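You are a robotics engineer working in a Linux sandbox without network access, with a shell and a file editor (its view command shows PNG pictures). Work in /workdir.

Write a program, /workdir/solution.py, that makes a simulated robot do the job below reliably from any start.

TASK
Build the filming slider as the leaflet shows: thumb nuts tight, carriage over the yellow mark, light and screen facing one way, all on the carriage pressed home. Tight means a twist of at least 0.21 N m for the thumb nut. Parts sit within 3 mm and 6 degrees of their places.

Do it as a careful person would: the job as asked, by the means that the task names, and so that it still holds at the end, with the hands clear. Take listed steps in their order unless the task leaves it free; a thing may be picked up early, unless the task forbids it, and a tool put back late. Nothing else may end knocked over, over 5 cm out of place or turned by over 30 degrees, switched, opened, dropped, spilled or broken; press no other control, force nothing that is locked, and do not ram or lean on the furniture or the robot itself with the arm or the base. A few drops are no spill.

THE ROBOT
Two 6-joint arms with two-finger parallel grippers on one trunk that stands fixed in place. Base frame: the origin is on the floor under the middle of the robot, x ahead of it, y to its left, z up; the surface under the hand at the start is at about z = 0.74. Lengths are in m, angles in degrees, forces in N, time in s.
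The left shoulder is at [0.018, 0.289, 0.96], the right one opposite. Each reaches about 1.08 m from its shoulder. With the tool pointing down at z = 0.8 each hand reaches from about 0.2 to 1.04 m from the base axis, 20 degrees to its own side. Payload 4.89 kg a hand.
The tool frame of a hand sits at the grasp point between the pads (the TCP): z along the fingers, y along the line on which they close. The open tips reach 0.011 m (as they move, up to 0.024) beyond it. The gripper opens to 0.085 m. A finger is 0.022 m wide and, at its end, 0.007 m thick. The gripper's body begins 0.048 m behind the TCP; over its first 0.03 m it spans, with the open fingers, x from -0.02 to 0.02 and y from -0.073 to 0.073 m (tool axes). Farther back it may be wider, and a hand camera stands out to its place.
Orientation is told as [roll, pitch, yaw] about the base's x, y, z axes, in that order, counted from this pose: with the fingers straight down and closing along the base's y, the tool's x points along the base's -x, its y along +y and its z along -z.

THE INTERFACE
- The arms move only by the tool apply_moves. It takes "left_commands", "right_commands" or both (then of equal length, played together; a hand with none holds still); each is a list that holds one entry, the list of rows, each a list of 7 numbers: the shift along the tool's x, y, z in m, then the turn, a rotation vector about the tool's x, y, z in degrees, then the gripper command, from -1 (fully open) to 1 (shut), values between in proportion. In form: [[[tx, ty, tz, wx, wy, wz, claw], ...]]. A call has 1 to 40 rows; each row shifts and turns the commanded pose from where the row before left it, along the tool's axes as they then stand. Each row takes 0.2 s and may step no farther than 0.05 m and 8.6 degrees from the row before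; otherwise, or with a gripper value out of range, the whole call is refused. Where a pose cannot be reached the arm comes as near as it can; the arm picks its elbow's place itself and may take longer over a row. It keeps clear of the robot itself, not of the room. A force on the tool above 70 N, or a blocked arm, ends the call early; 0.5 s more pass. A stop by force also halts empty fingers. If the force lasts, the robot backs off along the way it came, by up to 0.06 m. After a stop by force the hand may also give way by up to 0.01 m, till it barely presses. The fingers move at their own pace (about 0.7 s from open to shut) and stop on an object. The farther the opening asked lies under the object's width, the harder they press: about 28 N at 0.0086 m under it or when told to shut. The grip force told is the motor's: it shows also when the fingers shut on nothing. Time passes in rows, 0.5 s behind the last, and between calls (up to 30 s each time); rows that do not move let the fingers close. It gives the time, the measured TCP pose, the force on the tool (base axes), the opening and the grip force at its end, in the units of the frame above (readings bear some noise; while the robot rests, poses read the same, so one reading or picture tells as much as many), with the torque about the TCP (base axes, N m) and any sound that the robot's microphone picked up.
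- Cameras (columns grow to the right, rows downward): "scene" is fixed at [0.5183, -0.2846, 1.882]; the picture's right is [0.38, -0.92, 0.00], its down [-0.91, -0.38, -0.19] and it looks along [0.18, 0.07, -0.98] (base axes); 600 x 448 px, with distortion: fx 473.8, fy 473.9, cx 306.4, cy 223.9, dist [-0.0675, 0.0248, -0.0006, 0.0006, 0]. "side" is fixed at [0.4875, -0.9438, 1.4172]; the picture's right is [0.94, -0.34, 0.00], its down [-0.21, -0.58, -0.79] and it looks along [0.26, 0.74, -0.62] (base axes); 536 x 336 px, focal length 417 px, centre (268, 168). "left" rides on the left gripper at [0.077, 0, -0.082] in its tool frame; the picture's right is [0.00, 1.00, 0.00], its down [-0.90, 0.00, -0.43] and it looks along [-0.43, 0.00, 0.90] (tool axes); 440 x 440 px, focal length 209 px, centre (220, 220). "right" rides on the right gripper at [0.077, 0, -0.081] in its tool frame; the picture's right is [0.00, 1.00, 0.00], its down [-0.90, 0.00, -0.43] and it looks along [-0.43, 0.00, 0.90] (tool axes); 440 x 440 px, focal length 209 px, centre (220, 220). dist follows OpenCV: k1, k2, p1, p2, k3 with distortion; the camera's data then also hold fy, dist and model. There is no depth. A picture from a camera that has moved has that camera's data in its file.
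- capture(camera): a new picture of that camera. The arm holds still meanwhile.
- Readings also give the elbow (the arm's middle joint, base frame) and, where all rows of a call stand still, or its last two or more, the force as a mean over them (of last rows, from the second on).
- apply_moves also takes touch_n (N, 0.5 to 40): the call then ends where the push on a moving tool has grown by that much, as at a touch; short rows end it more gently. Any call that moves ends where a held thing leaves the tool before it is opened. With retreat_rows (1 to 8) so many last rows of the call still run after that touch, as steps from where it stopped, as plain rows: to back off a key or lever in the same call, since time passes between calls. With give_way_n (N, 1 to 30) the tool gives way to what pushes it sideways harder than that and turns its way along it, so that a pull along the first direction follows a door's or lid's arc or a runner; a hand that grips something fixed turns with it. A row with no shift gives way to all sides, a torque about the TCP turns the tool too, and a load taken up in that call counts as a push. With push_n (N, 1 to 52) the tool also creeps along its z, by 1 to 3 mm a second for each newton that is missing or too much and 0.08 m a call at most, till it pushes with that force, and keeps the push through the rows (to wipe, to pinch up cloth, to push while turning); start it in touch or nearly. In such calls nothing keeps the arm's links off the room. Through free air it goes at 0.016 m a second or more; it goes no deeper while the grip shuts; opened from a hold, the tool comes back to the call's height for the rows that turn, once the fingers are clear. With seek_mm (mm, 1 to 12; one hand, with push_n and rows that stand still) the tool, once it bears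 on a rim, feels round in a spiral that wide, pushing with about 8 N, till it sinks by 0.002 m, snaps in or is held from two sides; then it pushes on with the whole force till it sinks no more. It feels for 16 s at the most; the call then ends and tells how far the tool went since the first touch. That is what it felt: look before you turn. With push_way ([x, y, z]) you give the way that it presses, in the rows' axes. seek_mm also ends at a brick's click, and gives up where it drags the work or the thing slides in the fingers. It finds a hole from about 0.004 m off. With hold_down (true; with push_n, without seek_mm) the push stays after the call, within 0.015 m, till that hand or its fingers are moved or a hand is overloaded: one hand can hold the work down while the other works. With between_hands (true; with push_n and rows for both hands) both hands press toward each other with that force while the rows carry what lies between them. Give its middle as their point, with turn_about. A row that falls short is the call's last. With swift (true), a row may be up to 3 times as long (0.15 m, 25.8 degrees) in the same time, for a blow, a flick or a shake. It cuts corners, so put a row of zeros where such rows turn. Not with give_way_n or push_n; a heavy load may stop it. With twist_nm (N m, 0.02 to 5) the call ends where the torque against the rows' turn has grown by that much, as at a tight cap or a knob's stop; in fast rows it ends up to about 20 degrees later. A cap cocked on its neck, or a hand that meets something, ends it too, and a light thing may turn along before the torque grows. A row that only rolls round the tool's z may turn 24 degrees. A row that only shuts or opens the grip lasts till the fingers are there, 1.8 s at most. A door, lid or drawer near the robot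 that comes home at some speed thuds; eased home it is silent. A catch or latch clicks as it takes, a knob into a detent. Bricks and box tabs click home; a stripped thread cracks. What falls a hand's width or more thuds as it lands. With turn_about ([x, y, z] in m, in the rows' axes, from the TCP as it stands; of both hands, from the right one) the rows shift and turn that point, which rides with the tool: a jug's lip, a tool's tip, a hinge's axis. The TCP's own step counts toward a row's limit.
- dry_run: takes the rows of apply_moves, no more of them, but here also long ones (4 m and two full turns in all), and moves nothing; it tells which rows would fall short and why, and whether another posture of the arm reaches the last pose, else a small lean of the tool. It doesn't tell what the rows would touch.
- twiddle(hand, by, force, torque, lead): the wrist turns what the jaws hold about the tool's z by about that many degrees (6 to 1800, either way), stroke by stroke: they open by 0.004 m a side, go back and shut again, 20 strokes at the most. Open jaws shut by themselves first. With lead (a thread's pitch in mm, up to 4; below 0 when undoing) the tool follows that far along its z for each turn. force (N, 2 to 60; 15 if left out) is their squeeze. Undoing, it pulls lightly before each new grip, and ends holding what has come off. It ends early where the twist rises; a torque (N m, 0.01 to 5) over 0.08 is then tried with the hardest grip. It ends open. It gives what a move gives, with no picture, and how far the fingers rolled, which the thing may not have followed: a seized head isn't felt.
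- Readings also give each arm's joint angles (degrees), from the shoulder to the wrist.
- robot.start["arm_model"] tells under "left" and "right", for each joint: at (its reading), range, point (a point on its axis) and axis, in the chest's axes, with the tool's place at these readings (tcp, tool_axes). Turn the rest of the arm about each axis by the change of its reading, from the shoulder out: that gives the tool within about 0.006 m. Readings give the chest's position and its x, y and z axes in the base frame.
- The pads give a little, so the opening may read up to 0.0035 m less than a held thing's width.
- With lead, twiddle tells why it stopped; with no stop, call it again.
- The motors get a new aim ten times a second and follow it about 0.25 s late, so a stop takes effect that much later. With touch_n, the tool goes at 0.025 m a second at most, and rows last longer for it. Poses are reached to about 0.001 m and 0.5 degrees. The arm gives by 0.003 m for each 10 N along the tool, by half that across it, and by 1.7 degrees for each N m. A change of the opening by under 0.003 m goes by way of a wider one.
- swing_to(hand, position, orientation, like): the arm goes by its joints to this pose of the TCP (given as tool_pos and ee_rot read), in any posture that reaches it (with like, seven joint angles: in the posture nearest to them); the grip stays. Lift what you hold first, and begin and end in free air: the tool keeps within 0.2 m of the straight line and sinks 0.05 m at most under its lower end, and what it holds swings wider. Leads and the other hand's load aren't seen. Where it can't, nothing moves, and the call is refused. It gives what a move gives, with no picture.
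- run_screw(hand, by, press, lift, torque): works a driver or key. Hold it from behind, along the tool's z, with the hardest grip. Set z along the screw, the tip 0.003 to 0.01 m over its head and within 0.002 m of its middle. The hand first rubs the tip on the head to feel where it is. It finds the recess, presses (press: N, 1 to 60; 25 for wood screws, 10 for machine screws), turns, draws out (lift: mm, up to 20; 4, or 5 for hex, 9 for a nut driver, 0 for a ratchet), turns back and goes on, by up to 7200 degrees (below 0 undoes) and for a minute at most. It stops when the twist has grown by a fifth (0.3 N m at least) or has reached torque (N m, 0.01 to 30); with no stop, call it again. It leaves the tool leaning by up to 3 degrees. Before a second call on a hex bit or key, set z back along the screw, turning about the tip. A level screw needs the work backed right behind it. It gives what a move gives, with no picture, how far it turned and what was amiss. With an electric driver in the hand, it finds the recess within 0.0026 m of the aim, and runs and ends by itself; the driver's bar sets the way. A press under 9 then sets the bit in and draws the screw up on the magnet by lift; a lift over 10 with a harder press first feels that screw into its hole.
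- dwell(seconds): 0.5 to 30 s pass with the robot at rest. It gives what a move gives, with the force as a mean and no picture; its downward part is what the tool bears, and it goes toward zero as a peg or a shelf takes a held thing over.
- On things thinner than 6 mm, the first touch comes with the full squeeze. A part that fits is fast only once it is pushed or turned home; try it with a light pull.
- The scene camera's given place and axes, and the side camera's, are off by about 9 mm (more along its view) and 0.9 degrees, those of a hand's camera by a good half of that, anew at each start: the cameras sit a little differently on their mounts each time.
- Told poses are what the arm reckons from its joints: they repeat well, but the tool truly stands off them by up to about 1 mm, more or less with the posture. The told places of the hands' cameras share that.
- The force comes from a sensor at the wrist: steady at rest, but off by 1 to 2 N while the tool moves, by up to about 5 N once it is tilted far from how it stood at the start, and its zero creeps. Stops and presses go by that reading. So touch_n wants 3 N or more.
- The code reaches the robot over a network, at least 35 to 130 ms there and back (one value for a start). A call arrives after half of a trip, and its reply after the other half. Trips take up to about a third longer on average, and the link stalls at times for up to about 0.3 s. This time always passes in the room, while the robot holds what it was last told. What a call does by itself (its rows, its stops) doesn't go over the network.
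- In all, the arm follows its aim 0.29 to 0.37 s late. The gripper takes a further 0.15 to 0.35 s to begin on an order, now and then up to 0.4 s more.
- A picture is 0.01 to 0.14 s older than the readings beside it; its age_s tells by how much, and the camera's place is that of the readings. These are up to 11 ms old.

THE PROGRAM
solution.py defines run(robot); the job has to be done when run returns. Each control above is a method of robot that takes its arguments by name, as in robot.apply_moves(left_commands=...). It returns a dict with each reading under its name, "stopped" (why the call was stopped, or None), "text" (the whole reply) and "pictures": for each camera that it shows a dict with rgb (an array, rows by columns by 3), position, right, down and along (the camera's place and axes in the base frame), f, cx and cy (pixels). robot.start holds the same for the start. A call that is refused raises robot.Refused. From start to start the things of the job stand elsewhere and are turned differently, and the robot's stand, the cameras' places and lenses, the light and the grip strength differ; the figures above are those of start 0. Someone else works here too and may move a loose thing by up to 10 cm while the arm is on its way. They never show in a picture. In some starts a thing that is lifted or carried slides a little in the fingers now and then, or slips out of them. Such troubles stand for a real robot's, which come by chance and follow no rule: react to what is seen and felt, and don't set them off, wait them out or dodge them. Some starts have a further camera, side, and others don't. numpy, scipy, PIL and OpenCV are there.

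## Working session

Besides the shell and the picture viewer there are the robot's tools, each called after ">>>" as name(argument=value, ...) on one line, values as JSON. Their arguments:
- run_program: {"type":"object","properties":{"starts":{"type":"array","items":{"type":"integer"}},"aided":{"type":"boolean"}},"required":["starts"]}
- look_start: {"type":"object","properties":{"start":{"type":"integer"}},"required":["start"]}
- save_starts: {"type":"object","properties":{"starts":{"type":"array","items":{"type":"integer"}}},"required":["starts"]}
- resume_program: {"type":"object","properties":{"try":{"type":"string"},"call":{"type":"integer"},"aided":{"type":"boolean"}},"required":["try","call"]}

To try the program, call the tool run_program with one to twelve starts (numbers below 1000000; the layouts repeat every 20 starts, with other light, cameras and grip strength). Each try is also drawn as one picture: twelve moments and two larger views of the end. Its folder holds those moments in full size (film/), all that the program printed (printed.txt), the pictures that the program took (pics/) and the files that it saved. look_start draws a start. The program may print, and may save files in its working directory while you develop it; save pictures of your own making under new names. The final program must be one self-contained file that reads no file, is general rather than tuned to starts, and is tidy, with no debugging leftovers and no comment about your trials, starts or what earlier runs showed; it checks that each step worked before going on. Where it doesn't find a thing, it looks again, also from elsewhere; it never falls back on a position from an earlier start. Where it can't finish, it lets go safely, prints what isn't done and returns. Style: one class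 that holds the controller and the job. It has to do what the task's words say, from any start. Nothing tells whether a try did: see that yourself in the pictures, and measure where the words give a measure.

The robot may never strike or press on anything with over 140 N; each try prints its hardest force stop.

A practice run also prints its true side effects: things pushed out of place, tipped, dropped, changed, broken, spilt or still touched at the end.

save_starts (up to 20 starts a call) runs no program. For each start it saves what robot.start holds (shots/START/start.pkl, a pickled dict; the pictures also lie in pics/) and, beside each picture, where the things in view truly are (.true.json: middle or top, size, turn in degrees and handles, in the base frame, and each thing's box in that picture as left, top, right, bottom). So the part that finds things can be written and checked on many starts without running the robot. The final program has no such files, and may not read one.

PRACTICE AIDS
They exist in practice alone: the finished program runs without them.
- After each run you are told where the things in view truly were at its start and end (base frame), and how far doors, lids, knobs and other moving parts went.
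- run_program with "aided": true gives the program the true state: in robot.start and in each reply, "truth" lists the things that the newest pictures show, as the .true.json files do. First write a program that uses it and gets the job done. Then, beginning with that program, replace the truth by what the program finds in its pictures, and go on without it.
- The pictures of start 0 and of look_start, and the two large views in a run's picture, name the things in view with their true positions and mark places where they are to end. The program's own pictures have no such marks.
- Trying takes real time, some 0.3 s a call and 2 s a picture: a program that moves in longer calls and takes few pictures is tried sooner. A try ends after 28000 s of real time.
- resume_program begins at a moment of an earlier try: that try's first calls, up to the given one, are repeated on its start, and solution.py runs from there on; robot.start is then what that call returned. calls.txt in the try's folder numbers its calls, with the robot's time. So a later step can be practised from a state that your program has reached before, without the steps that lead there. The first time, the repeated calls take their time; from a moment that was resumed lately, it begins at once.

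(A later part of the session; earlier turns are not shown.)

>>> look_start(start=2)

```text
clock: 0.0
left_tool_pos: [0.557, 0.0628, 1.0741]
left_ee_rot: [0.0, 0.0, -0.1]
left_contact_force: [0.0, 0.0, 0.0]
left_torque: [0.0, 0.0, 0.0]
left_grip_width: 0.0851
left_finger_force: 0.0
left_joint angles: [23.0, 14.9, 0.0, 83.1, 98.0, 90.0, 23.0]
left_elbow: [0.1579, 0.3708, 1.3709]
right_tool_pos: [0.4982, -0.5748, 1.0446]
right_ee_rot: [0.0, -0.1, -0.1]
right_contact_force: [0.0, 0.0, 0.0]
right_torque: [0.0, 0.0, 0.0]
right_grip_width: 0.0851
right_finger_force: 0.0
right_joint angles: [-36.3, -4.8, 0.0, 109.1, 104.5, 90.0, -36.2]
right_elbow: [0.0359, -0.393, 1.384]
chest position: [0.0, -0.0001, 0.9602]
chest axes: [[1.0, -0.0002, 0.0], [0.0002, 1.0, 0.0], [0.0, 0.0, 1.0]]
pictures: runs/002_start2/pics/000_scene.png, runs/002_start2/pics/000_right.png, runs/002_start2/pics/000_left.png, runs/002_start2/pics/000_side.png
```

```bash
cd /workdir; cat > base.py <<'E'
import numpy as np, json
from scipy.spatial.transform import Rotation as Rot
R0=np.diag([-1.,1,-1])
def rpy(r,p,y): return Rot.from_euler('xyz',[r,p,y],degrees=True).as_matrix()@R0
class B:
    def __init__(s,robot):
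        s.r=robot; s.last=robot.start; s.g={'left':-1.,'right':-1.}
    def pose(s,h):
        return np.array(s.last[h+'_tool_pos']),rpy(*s.last[h+'_ee_rot'])
    def go(s,h,p,R=None,g=None,step=0.045,ang=8.,tail=0,**kw):
        p0,Ra=s.pose(h)
        if R is None: R=Ra
        if g is not None: s.g[h]=g
        p=np.array(p,float)
        rv=Rot.from_matrix(Ra.T@R).as_rotvec()
        n=int(max(1,np.ceil(np.linalg.norm(p-p0)/step),np.ceil(np.degrees(np.linalg.norm(rv))/ang)))
        rows=[];Rc=Ra
        for i in range(n):
            rows.append(list(Rc.T@(p-p0)/n)+list(np.degrees(rv/n))+[s.g[h]])
            Rc=Rc@Rot.from_rotvec(rv/n).as_matrix()
        rows+= [[0]*6+[s.g[h]]]*tail
        for i in range(0,len(rows),40):
            s.last=s.r.apply_moves(**{h+'_commands':[[list(map(float,r)) for r in rows[i:i+40]]]},**kw)
            if s.last['stopped']: print('STOP',s.last['stopped']);break
        return s.last
    def camlook(s,h,target,dist,tilt,yaw):
        # camera looks at target, tilt = angle from the vertical
        R=rpy(0,-(tilt-25.5),yaw)
        al=R@np.array([-.4307,0,.9025])
        c=np.array(target)-al*dist
        return c-R@np.array([.077,0,-.082]),R
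E
cat > ex1.py <<'E'
def run(robot):
    b=B(robot)
    T=robot.start['truth']
    print(T if not isinstance(T,list) else T[:2])
    r=b.go('left',[0.5,0.3,1.05])
    print(r['text']); print(list(r.keys()), list(r['pictures'].keys()) if r.get('pictures') else None)
    r=b.go('right',[0.4,-0.6,1.05])
    r=robot.capture(camera='scene'); print(r['text'])
    for z,x in((0.93,0.86),(0.83,0.80)):
      for y in (-0.1,-0.2,-0.3):
        p,R=b.camlook('right',[x,y,z],0.22,55,0)
        b.go('right',p,R)
        robot.capture(camera='right')
E
cat base.py ex1.py > solution.py
python3 - <<'E'
import pickle,numpy as np,cv2
d=pickle.load(open('/workdir/shots/2/start.pkl','rb'))
p=d['pictures']['scene']
def ray(p,u,v):
    K=np.array([[p['f'],0,p['cx']],[0,p.get('fy',p['f']),p['cy']],[0,0,1]])
    q=cv2.undistortPoints(np.array([[[u,v]]],float),K,p.get('dist'))[0,0]
    return q[0]*p['right']+q[1]*p['down']+p['along']
for u,v in((217,190),(358,148)):
    r=ray(p,u,v); print(p['position']+r*(0.74-p['position'][2])/r[2])
for u,v in((181,94),(352,50)):
    r=ray(p,u,v)
    for z in (0.9,0.95,1.0): print(p['position']+r*(z-p['position'][2])/r[2])
E
```

```text
[ 0.7674538 -0.0271233  0.74     ]
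[ 0.8326524  -0.44151529  0.74      ]
[0.9847991 0.0147877 0.9      ]
[0.95274976 0.00350338 0.95      ]
[ 0.92070041 -0.00778094  1.        ]
[ 1.04641214 -0.44697888  0.9       ]
[ 1.01133185 -0.43554741  0.95      ]
[ 0.97625156 -0.42411594  1.        ]
```

```bash
cd /workdir; cat > ex1.py <<'E'
def run(robot):
    b=B(robot)
    T=robot.start['truth']
    print(T if not isinstance(T,list) else T[:2])
    r=b.go('left',[0.5,0.35,1.05])
    print(r['text']); print(list(r.keys()), list(r['pictures'].keys()) if r.get('pictures') else None)
    r=robot.capture(camera='scene'); print(r['text'])
    for z,x in ((0.89,0.92),(0.80,0.85)):
      for y in (-0.08,-0.17,-0.26,-0.35):
        p,R=b.camlook('right',[x+(-0.22-y)*0.15,y,z],0.17,48,9)
        r=b.go('right',p,R,touch_n=None) if False else b.go('right',p,R)
        print(p,r['right_tool_pos'],r['right_ee_rot'],r['clock'])
        if not r.get('pictures'): robot.capture(camera='right')
E
cat base.py ex1.py > solution.py
```

```text
(no output)
```

>>> run_program(starts=[2], aided=true)

```text
start 2: the program ran to its end; ended at 17 s after 18 calls; force stops 0; side effects: none; picture: runs/003_start2/film.png
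truly, at the start (base frame, m): slider bed middle [0.586, -0.146, 0.77], turned -89.0 degrees; rail saddle middle [0.5, 0.282, 0.75], turned 161.0 degrees; carbon rail middle [0.409, -0.206, 0.751], turned -82.0 degrees; rail clamp middle [0.558, -0.436, 0.746], turned 169.0 degrees; rail saddle middle [0.523, 0.149, 0.75], turned -69.0 degrees; carbon rail middle [0.449, -0.201, 0.751], turned -82.0 degrees; rail clamp middle [0.457, -0.477, 0.746], turned 72.0 degrees; slider carriage middle [0.879, 0.083, 0.755], turned -86.0 degrees; phone middle [0.701, -0.481, 0.779], turned -72.0 degrees; thumb nut middle [0.742, 0.18, 0.748], turned 11.0 degrees; thumb nut middle [0.606, -0.524, 0.748], turned 108.0 degrees; riser block middle [0.468, 0.035, 0.758], turned 61.0 degrees; phone cradle middle [0.533, -0.631, 0.791], turned -166.0 degrees; top bar middle [0.722, -0.187, 0.751], turned 92.0 degrees; mini light panel middle [0.722, -0.017, 0.766], turned 3.0 degrees; microphone middle [0.712, 0.088, 0.768], turned 129.0 degrees
truly, at the end (base frame, m): slider bed middle [0.586, -0.146, 0.77], turned -89.0 degrees; rail saddle middle [0.5, 0.282, 0.75], turned 161.0 degrees; carbon rail middle [0.409, -0.206, 0.751], turned -82.0 degrees; rail clamp middle [0.558, -0.436, 0.746], turned 169.0 degrees; rail saddle middle [0.523, 0.149, 0.75], turned -69.0 degrees; carbon rail middle [0.449, -0.201, 0.751], turned -82.0 degrees; rail clamp middle [0.457, -0.477, 0.746], turned 72.0 degrees; slider carriage middle [0.879, 0.083, 0.755], turned -86.0 degrees; phone middle [0.701, -0.481, 0.779], turned -72.0 degrees; thumb nut middle [0.742, 0.18, 0.748], turned 11.0 degrees; thumb nut middle [0.606, -0.524, 0.748], turned 108.0 degrees; riser block middle [0.468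, 0.035, 0.758], turned 61.0 degrees; phone cradle middle [0.533, -0.631, 0.791], turned -166.0 degrees; top bar middle [0.722, -0.187, 0.751], turned 92.0 degrees; mini light panel middle [0.722, -0.017, 0.766], turned 3.0 degrees; microphone middle [0.712, 0.088, 0.768], turned 129.0 degrees
[{'name': 'slider bed', 'centre': [0.586, -0.146, 0.77], 'size': [0.356, 0.11, 0.061], 'yaw': -89.0, 'tilt': 0, 'foot_top_z': [0.74, 0.801]}, {'name': 'rail saddle', 'centre': [0.5, 0.282, 0.75], 'size': [0.03, 0.09, 0.02], 'yaw': 161.0, 'tilt': 0, 'foot_top_z': [0.74, 0.76]}]
clock: 2.2
left_tool_pos: [0.5002, 0.349, 1.0508]
left_ee_rot: [-0.2, 0.0, -0.1]
left_contact_force: [-0.4, -0.1, -0.1]
left_torque: [0.03, -0.07, 0.01]
left_grip_width: 0.0851
left_finger_force: 0.0
left_joint angles: [-8.5, -7.7, 0.0, 110.7, 103.0, 89.8, -8.6]
left_elbow: [0.005, 0.4051, 1.3811]
right_tool_pos: [0.4983, -0.5745, 1.0447]
right_ee_rot: [0.0, -0.1, -0.1]
right_contact_force: [0.2, -0.1, 0.3]
right_torque: [0.04, 0.04, 0.01]
right_grip_width: 0.0851
right_finger_force: 0.0
right_joint angles: [-36.3, -4.8, 0.0, 109.1, 104.5, 89.9, -36.2]
right_elbow: [0.0359, -0.393, 1.384]
left joints allow a turn about the tool's z of: [160.0, -180.0]
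chest position: [0.0, 0.0, 0.9602]
chest axes: [[1.0, 0.0001, 0.0], [-0.0001, 1.0, -0.0001], [0.0, 0.0001, 1.0]]
['stopped', 'text', 'clock', 'left_tool_pos', 'left_ee_rot', 'left_contact_force', 'left_torque', 'left_grip_width', 'left_finger_force', 'left_joint angles', 'left_elbow', 'right_tool_pos', 'right_ee_rot', 'right_contact_force', 'right_torque', 'right_grip_width', 'right_finger_force', 'right_joint angles', 'right_elbow', "left joints allow a turn about the tool's z of", 'chest position', 'chest axes', 'truth', 'pictures'] None
taken
[ 0.87545353 -0.08372939  0.95743502] [0.8739, -0.0832, 0.9575] [-0.1, -22.2, 9.0] 5.8
[ 0.88895353 -0.17372939  0.95743502] [0.8901, -0.1743, 0.9575] [0.0, -22.9, 9.0] 7.2
[ 0.90245353 -0.26372939  0.95743502] [0.9025, -0.2639, 0.9574] [0.2, -22.4, 9.0] 8.5
[ 0.91595353 -0.35372939  0.95743502] [0.9159, -0.3537, 0.9569] [0.2, -22.4, 8.9] 9.9
[ 0.80545353 -0.08372939  0.86743502] [0.8061, -0.0846, 0.8664] [-0.5, -22.4, 9.1] 12.1
[ 0.81895353 -0.17372939  0.86743502] [0.8187, -0.1735, 0.8663] [0.2, -22.5, 8.9] 13.5
[ 0.83245353 -0.26372939  0.86743502] [0.8328, -0.2634, 0.8677] [0.2, -22.5, 8.9] 14.9
[ 0.84595353 -0.35372939  0.86743502] [0.8463, -0.3537, 0.868] [-0.3, -22.8, 9.2] 16.5
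```

```bash
cd /workdir; ls runs/003_start2 runs/003_start2/pics; cat runs/003_start2/calls.txt | head -8; cat > mont.py <<'E'
import sys
from PIL import Image, ImageDraw
def mont(files,out,cols=3,scale=1.0,crop=None):
    ims=[Image.open(f).convert('RGB') for f in files]
    if crop: ims=[i.crop(crop) for i in ims]
    ims=[i.resize((int(i.width*scale),int(i.height*scale)),Image.BICUBIC) for i in ims]
    w=max(i.width for i in ims);h=max(i.height for i in ims)
    W=Image.new('RGB',(w*cols,h*((len(ims)+cols-1)//cols)))
    for k,i in enumerate(ims):
        ImageDraw.Draw(i).text((3,3),files[k].split('/')[-1][:-4],fill=(0,255,0))
        W.paste(i,((k%cols)*w,(k//cols)*h))
    W.save(out)
if __name__=='__main__':
    crop=None
    a=sys.argv[1:]
    if a[0].startswith('c='): crop=tuple(map(int,a[0][2:].split(',')));a=a[1:]
    mont(a[3:],a[0],int(a[1]),float(a[2]),crop)
E
python3 mont.py v/a.png 4 1 runs/003_start2/pics/*_right.png
```

```text
runs/003_start2:
calls.txt
film
film.png
pics
printed.txt
solution.py

runs/003_start2/pics:
000_left.json
000_left.png
000_right.json
000_right.png
000_scene.json
000_scene.png
000_side.json
000_side.png
002_scene.json
002_scene.png
004_right.json
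004_right.png
006_right.json
006_right.png
009_right.json
009_right.png
011_right.json
011_right.png
013_right.json
013_right.png
015_right.json
015_right.png
018_right.json
018_right.png
020_right.json
020_right.png
1 2.2 s apply_moves
2 2.2 s capture
3 5.8 s apply_moves
4 5.8 s capture
5 7.2 s apply_moves
6 7.2 s capture
7 8.5 s apply_moves
8 8.6 s capture
```

View /workdir/v/a.png

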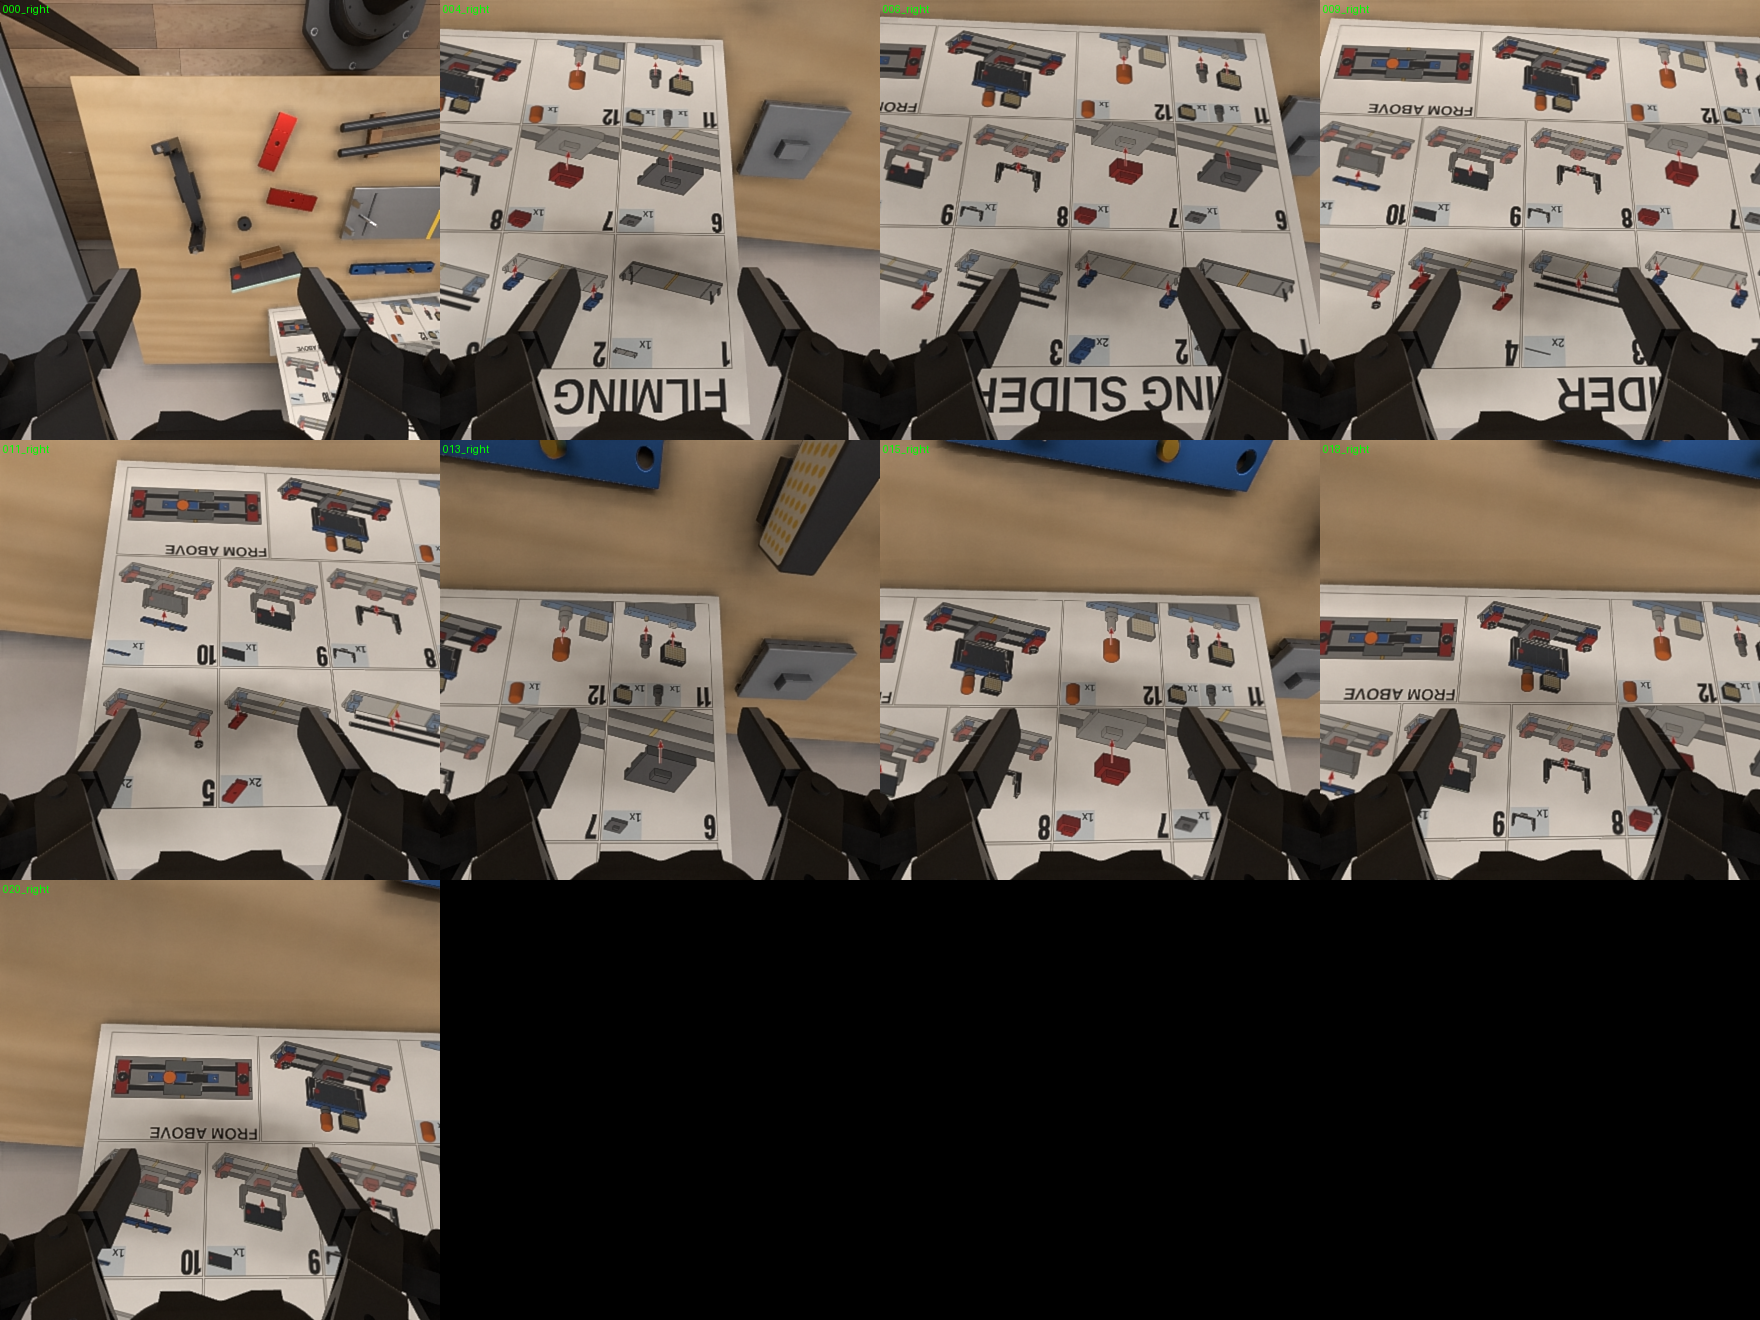

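```bash
cd /workdir; python3 - <<'E'
from PIL import Image
P='runs/003_start2/pics/'
a=Image.open(P+'006_right.png').crop((0,20,440,330)).rotate(180).resize((1760,1240),Image.LANCZOS); a.save('v/a.png')
W=Image.new('RGB',(1760,1300))
W.paste(Image.open(P+'015_right.png').crop((20,150,400,280)).rotate(180).resize((1760,602),Image.LANCZOS),(0,0))
W.paste(Image.open(P+'020_right.png').crop((90,140,410,265)).rotate(180).resize((1760,688),Image.LANCZOS),(0,606))
W.save('v/b.png')
E
```

```text
(no output)
```

View /workdir/v/a.png

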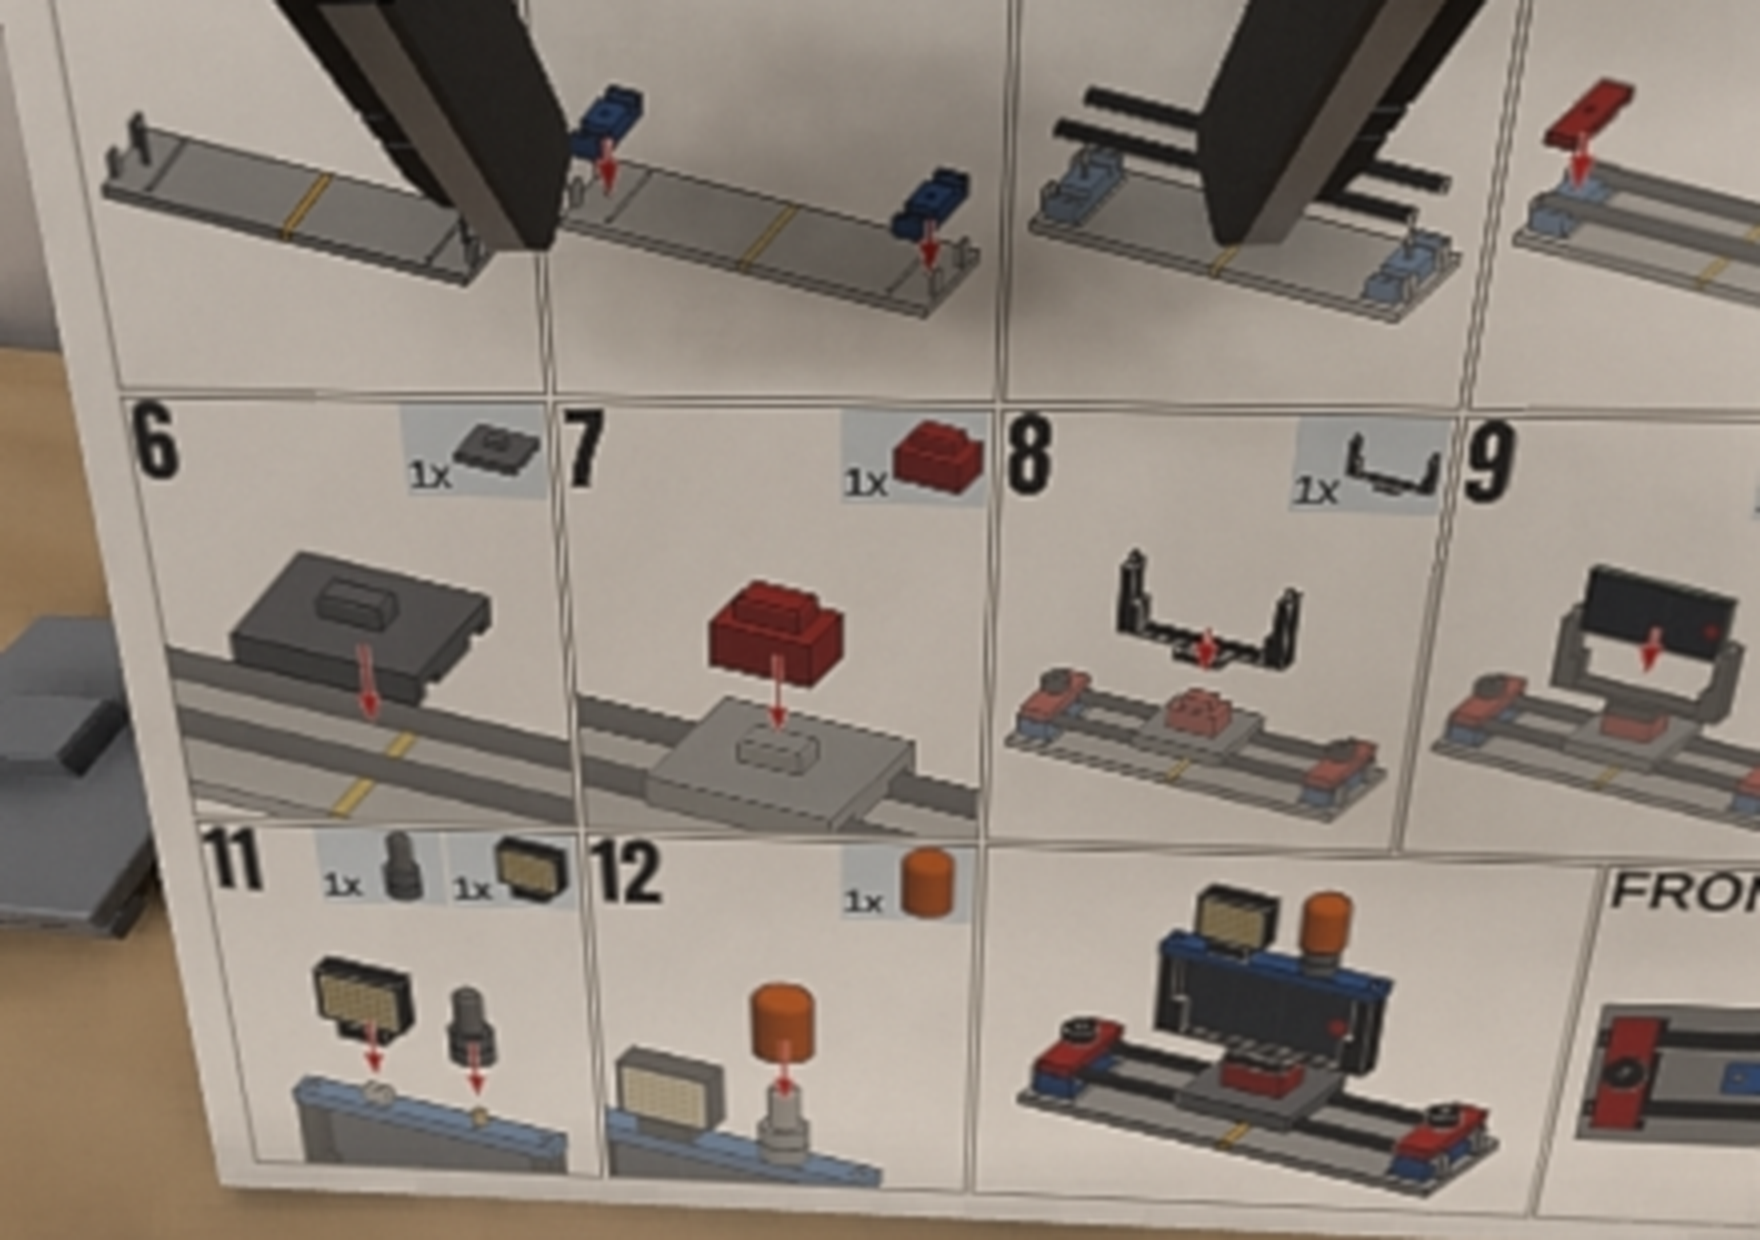

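View /workdir/v/b.png

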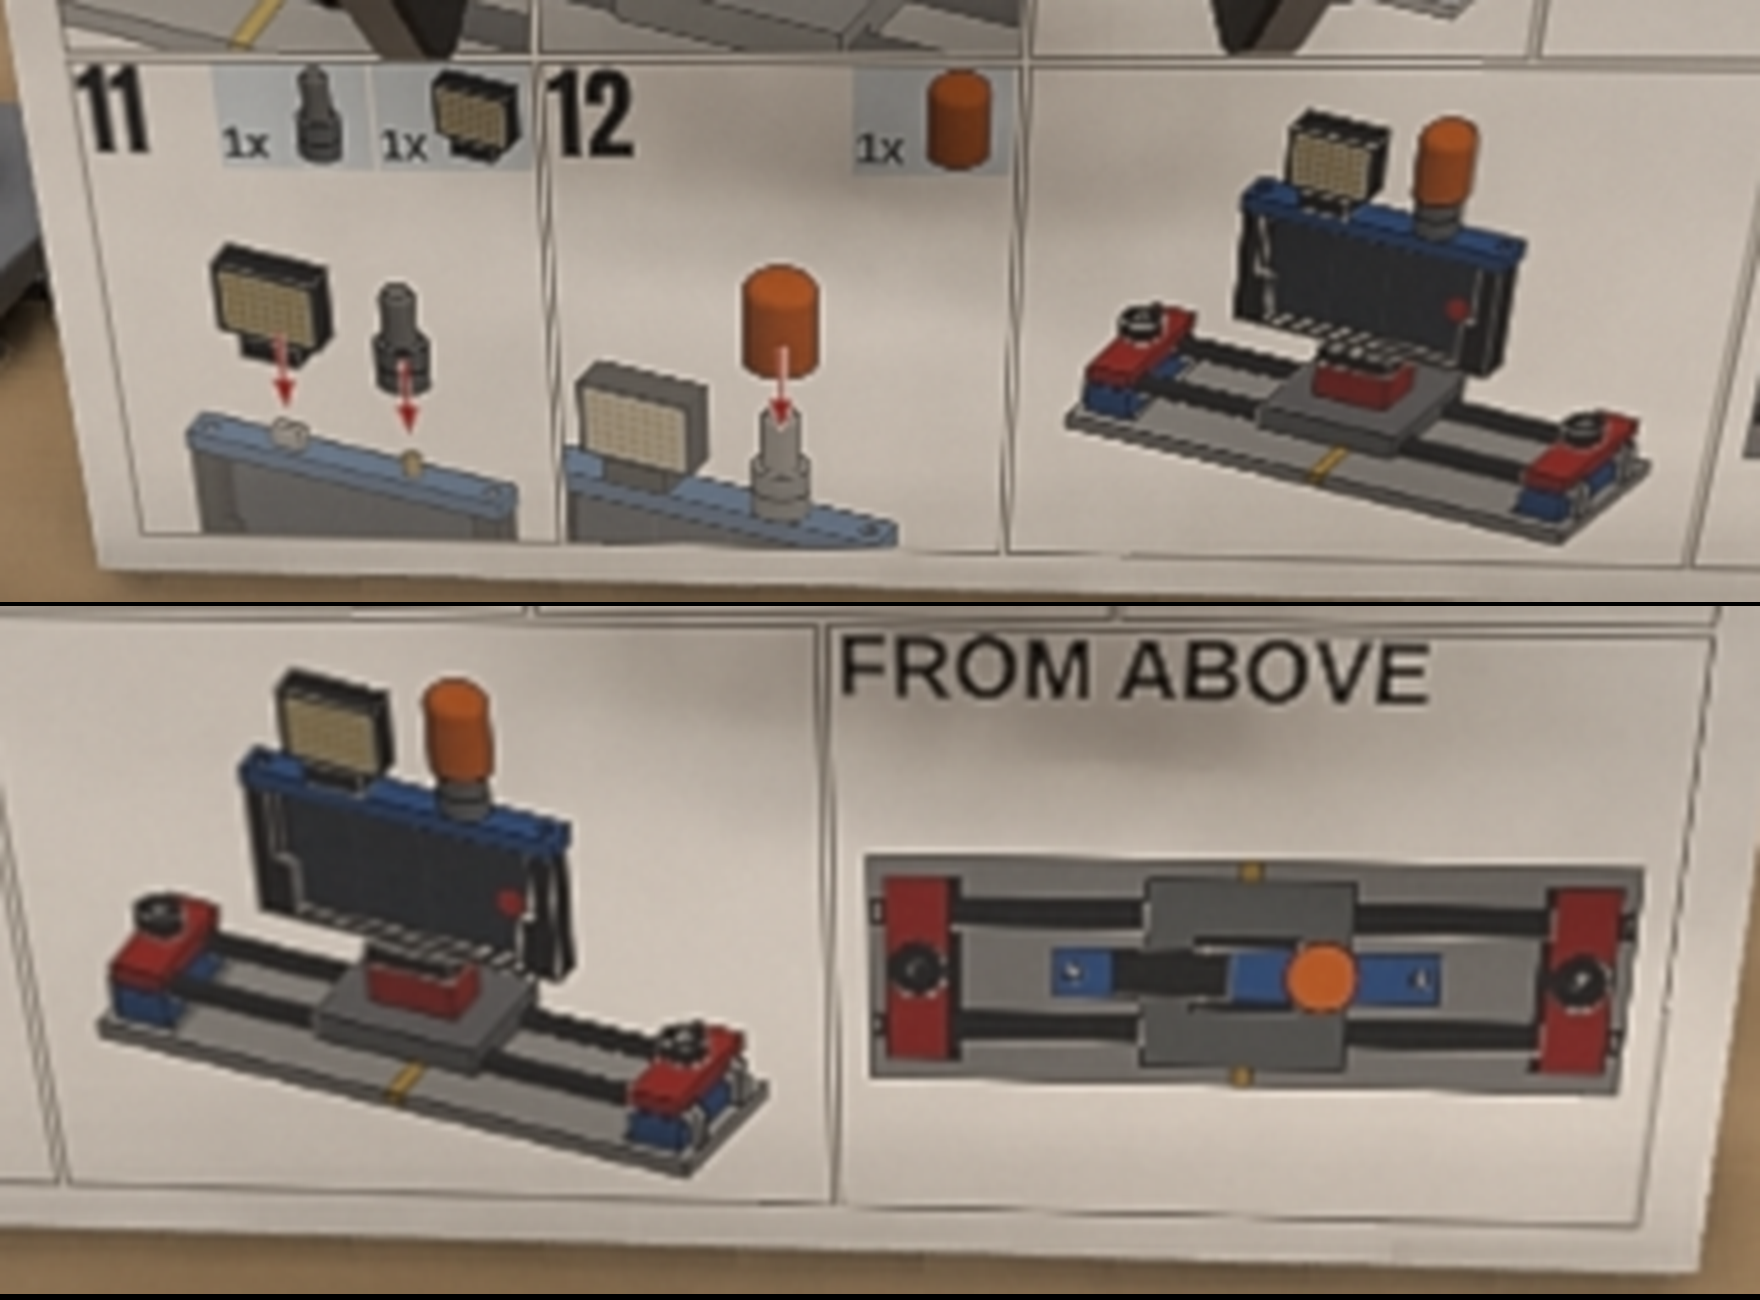

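```bash
cd /workdir; cat > ex1.py <<'E'
def run(robot):
    b=B(robot)
    T={}
    for t in robot.start['truth']: T.setdefault(t['name'],[]).append(t)
    print([ (k,len(v)) for k,v in T.items()])
    def views(h,name,c,yaws,dist=0.15,tilt=50,top=0.15):
        for yw,tl,d in [(y,tilt,dist) for y in yaws]+[(yaws[-1],0,top)]:
            p,R=b.camlook(h,c,d,tl,yw)
            q,_=b.pose(h)
            b.go(h,[q[0],q[1],max(q[2],0.93)])
            b.go(h,[p[0],p[1],max(p[2],0.93)],R)
            r=b.go(h,p,R,tail=1)
            robot.capture(camera=h)
            print(name,yw,tl,np.round(np.array(r[h+'_tool_pos'])-p,4))
    b.go('right',[0.45,-0.6,1.05])
    views('left','saddle',[0.523,0.149,0.752],[-69,21,66])
    views('left','riser',[0.468,0.035,0.76],[61,-29,16])
    views('left','nut',[0.742,0.18,0.75],[0,-60],0.13,top=0.135)
    views('left','mic',[0.712,0.088,0.77],[-20,-80],0.15,55,0.17)
    views('left','light',[0.722,-0.017,0.77],[3,93,-87],0.15,50,0.17)
    views('left','carriage',[0.879,0.083,0.755],[4,-86,-40],0.17,52,0.17)
    views('left','bedend',[0.583,0.01,0.77],[1,-89,91],0.16,50,0.17)
    views('left','cap',[0.42,0.27,0.77],[0],0.2,30,0.2)
    b.go('left',[0.5,0.35,1.05],rpy(0,0,0))
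    views('right','clamp',[0.457,-0.477,0.746],[-18,72,27])
    views('right','bar',[0.722,-0.187,0.751],[2,-40],0.17,45,0.17)
    views('right','rack',[0.44,-0.29,0.751],[8,98,50],0.15,55,0.15)
    views('right','phone',[0.701,-0.481,0.78],[18,108],0.2,45,0.2)
    views('right','cradle',[0.533,-0.631,0.80],[-76,104,14,60],0.22,45,0.22)
    b.go('right',[0.45,-0.6,1.05],rpy(0,0,0))
E
cat base.py ex1.py > solution.py
```

```text
(no output)
```

>>> run_program(starts=[2], aided=true)

```text
start 2: the program ran to its end; ended at 255 s after 191 calls; force stops 0; side effects: none; picture: runs/004_start2/film.png
truly, at the start (base frame, m): slider bed middle [0.586, -0.146, 0.77], turned -89.0 degrees; rail saddle middle [0.5, 0.282, 0.75], turned 161.0 degrees; carbon rail middle [0.409, -0.206, 0.751], turned -82.0 degrees; rail clamp middle [0.558, -0.436, 0.746], turned 169.0 degrees; rail saddle middle [0.523, 0.149, 0.75], turned -69.0 degrees; carbon rail middle [0.449, -0.201, 0.751], turned -82.0 degrees; rail clamp middle [0.457, -0.477, 0.746], turned 72.0 degrees; slider carriage middle [0.879, 0.083, 0.755], turned -86.0 degrees; phone middle [0.701, -0.481, 0.779], turned -72.0 degrees; thumb nut middle [0.742, 0.18, 0.748], turned 11.0 degrees; thumb nut middle [0.606, -0.524, 0.748], turned 108.0 degrees; riser block middle [0.468, 0.035, 0.758], turned 61.0 degrees; phone cradle middle [0.533, -0.631, 0.791], turned -166.0 degrees; top bar middle [0.722, -0.187, 0.751], turned 92.0 degrees; mini light panel middle [0.722, -0.017, 0.766], turned 3.0 degrees; microphone middle [0.712, 0.088, 0.768], turned 129.0 degrees
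truly, at the end (base frame, m): slider bed middle [0.586, -0.146, 0.77], turned -89.0 degrees; rail saddle middle [0.5, 0.282, 0.75], turned 161.0 degrees; carbon rail middle [0.409, -0.206, 0.751], turned -82.0 degrees; rail clamp middle [0.558, -0.436, 0.746], turned 169.0 degrees; rail saddle middle [0.523, 0.149, 0.75], turned -69.0 degrees; carbon rail middle [0.449, -0.201, 0.751], turned -82.0 degrees; rail clamp middle [0.457, -0.477, 0.746], turned 72.0 degrees; slider carriage middle [0.879, 0.083, 0.755], turned -86.0 degrees; phone middle [0.701, -0.481, 0.779], turned -72.0 degrees; thumb nut middle [0.742, 0.18, 0.748], turned 11.0 degrees; thumb nut middle [0.606, -0.524, 0.748], turned 108.0 degrees; riser block middle [0.468, 0.035, 0.758], turned 61.0 degrees; phone cradle middle [0.533, -0.631, 0.791], turned -166.0 degrees; top bar middle [0.722, -0.187, 0.751], turned 92.0 degrees; mini light panel middle [0.722, -0.017, 0.766], turned 3.0 degrees; microphone middle [0.712, 0.088, 0.768], turned 129.0 degrees
[('slider bed', 1), ('rail saddle', 2), ('carbon rail', 2), ('rail clamp', 2), ('slider carriage', 1), ('phone', 1), ('thumb nut', 2), ('riser block', 1), ('phone cradle', 1), ('top bar', 1), ('mini light panel', 1), ('microphone', 1)]
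saddle -69 50 [-0.0004 -0.      0.0001]
saddle 21 50 [ 0.001   0.0011 -0.0002]
saddle 66 50 [-0.0005  0.0005  0.0001]
saddle 66 0 [-0.0005 -0.0003  0.0002]
riser 61 50 [-0.0001 -0.0002  0.0001]
riser -29 50 [ 0.0001  0.0004 -0.0004]
riser 16 50 [-0.0008  0.0003  0.0001]
riser 16 0 [-0.0002  0.0004 -0.0005]
nut 0 50 [ 0.0011 -0.0007  0.    ]
nut -60 50 [-0.0005 -0.0005  0.    ]
nut -60 0 [-0.0001  0.0003  0.0005]
mic -20 55 [-0.0003 -0.0002  0.    ]
mic -80 55 [-0.0001  0.0009 -0.0003]
mic -80 0 [ 0.0007  0.     -0.0001]
light 3 50 [-0.0002 -0.0004 -0.0013]
light 93 50 [ 0.0004 -0.0002 -0.0002]
light -87 50 [-0.0011 -0.015   0.0995]
light -87 0 [-0.0031  0.0266  0.0975]
carriage 4 52 [-0.0011  0.0002  0.0001]
carriage -86 52 [ 0.0001  0.0004 -0.0001]
carriage -40 52 [ 0.      0.0003 -0.0006]
carriage -40 0 [-0.0233  0.0187  0.1103]
bedend 1 50 [-0.0002  0.0004  0.0002]
bedend -89 50 [ 0.0007 -0.0003  0.0001]
bedend 91 50 [ 0.0006 -0.0002  0.0001]
bedend 91 0 [-0.0008 -0.0007  0.0002]
cap 0 30 [-0.0001  0.0004  0.0004]
cap 0 0 [-0.0003 -0.0001  0.0003]
clamp -18 50 [-0.0002  0.0007 -0.    ]
clamp 72 50 [-0.0001  0.0009 -0.    ]
clamp 27 50 [-0.0005 -0.0001  0.0001]
clamp 27 0 [-0.0005 -0.0004 -0.0003]
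bar 2 45 [ 0.0006  0.0001 -0.0003]
bar -40 45 [-0.0003 -0.0004  0.0002]
bar -40 0 [ 0.0001 -0.0002 -0.0004]
rack 8 55 [-0.0002 -0.0002  0.0334]
rack 98 55 [-0.0005 -0.0004  0.0004]
rack 50 55 [-0.0003 -0.     -0.0003]
rack 50 0 [-0.0007  0.0002  0.0003]
phone 18 45 [ 0.0005  0.0004 -0.0002]
phone 108 45 [-0.0004  0.0006  0.0006]
phone 108 0 [-0.0001 -0.0008 -0.0003]
cradle -76 45 [0.1193 0.0918 0.0262]
cradle 104 45 [ 0.0002 -0.0004 -0.0002]
cradle 14 45 [-0.0003 -0.0003 -0.0001]
cradle 60 45 [0.0001 0.0002 0.0007]
cradle 60 0 [0.0002 0.0006 0.0003]
```

```bash
cd /workdir; L=($(ls runs/004_start2/pics/*_left.png | tail -n +2)); R=($(ls runs/004_start2/pics/*_right.png| tail -n +2)); echo ${#L[@]} ${#R[@]}; python3 mont.py c=130,130,310,310 v/a.png 4 2.5 ${L[@]:0:16};  python3 mont.py c=100,100,340,340 v/b.png 4 1.9 ${L[@]:16:12} ${R[@]:0:4}
```

```text
28 19
```

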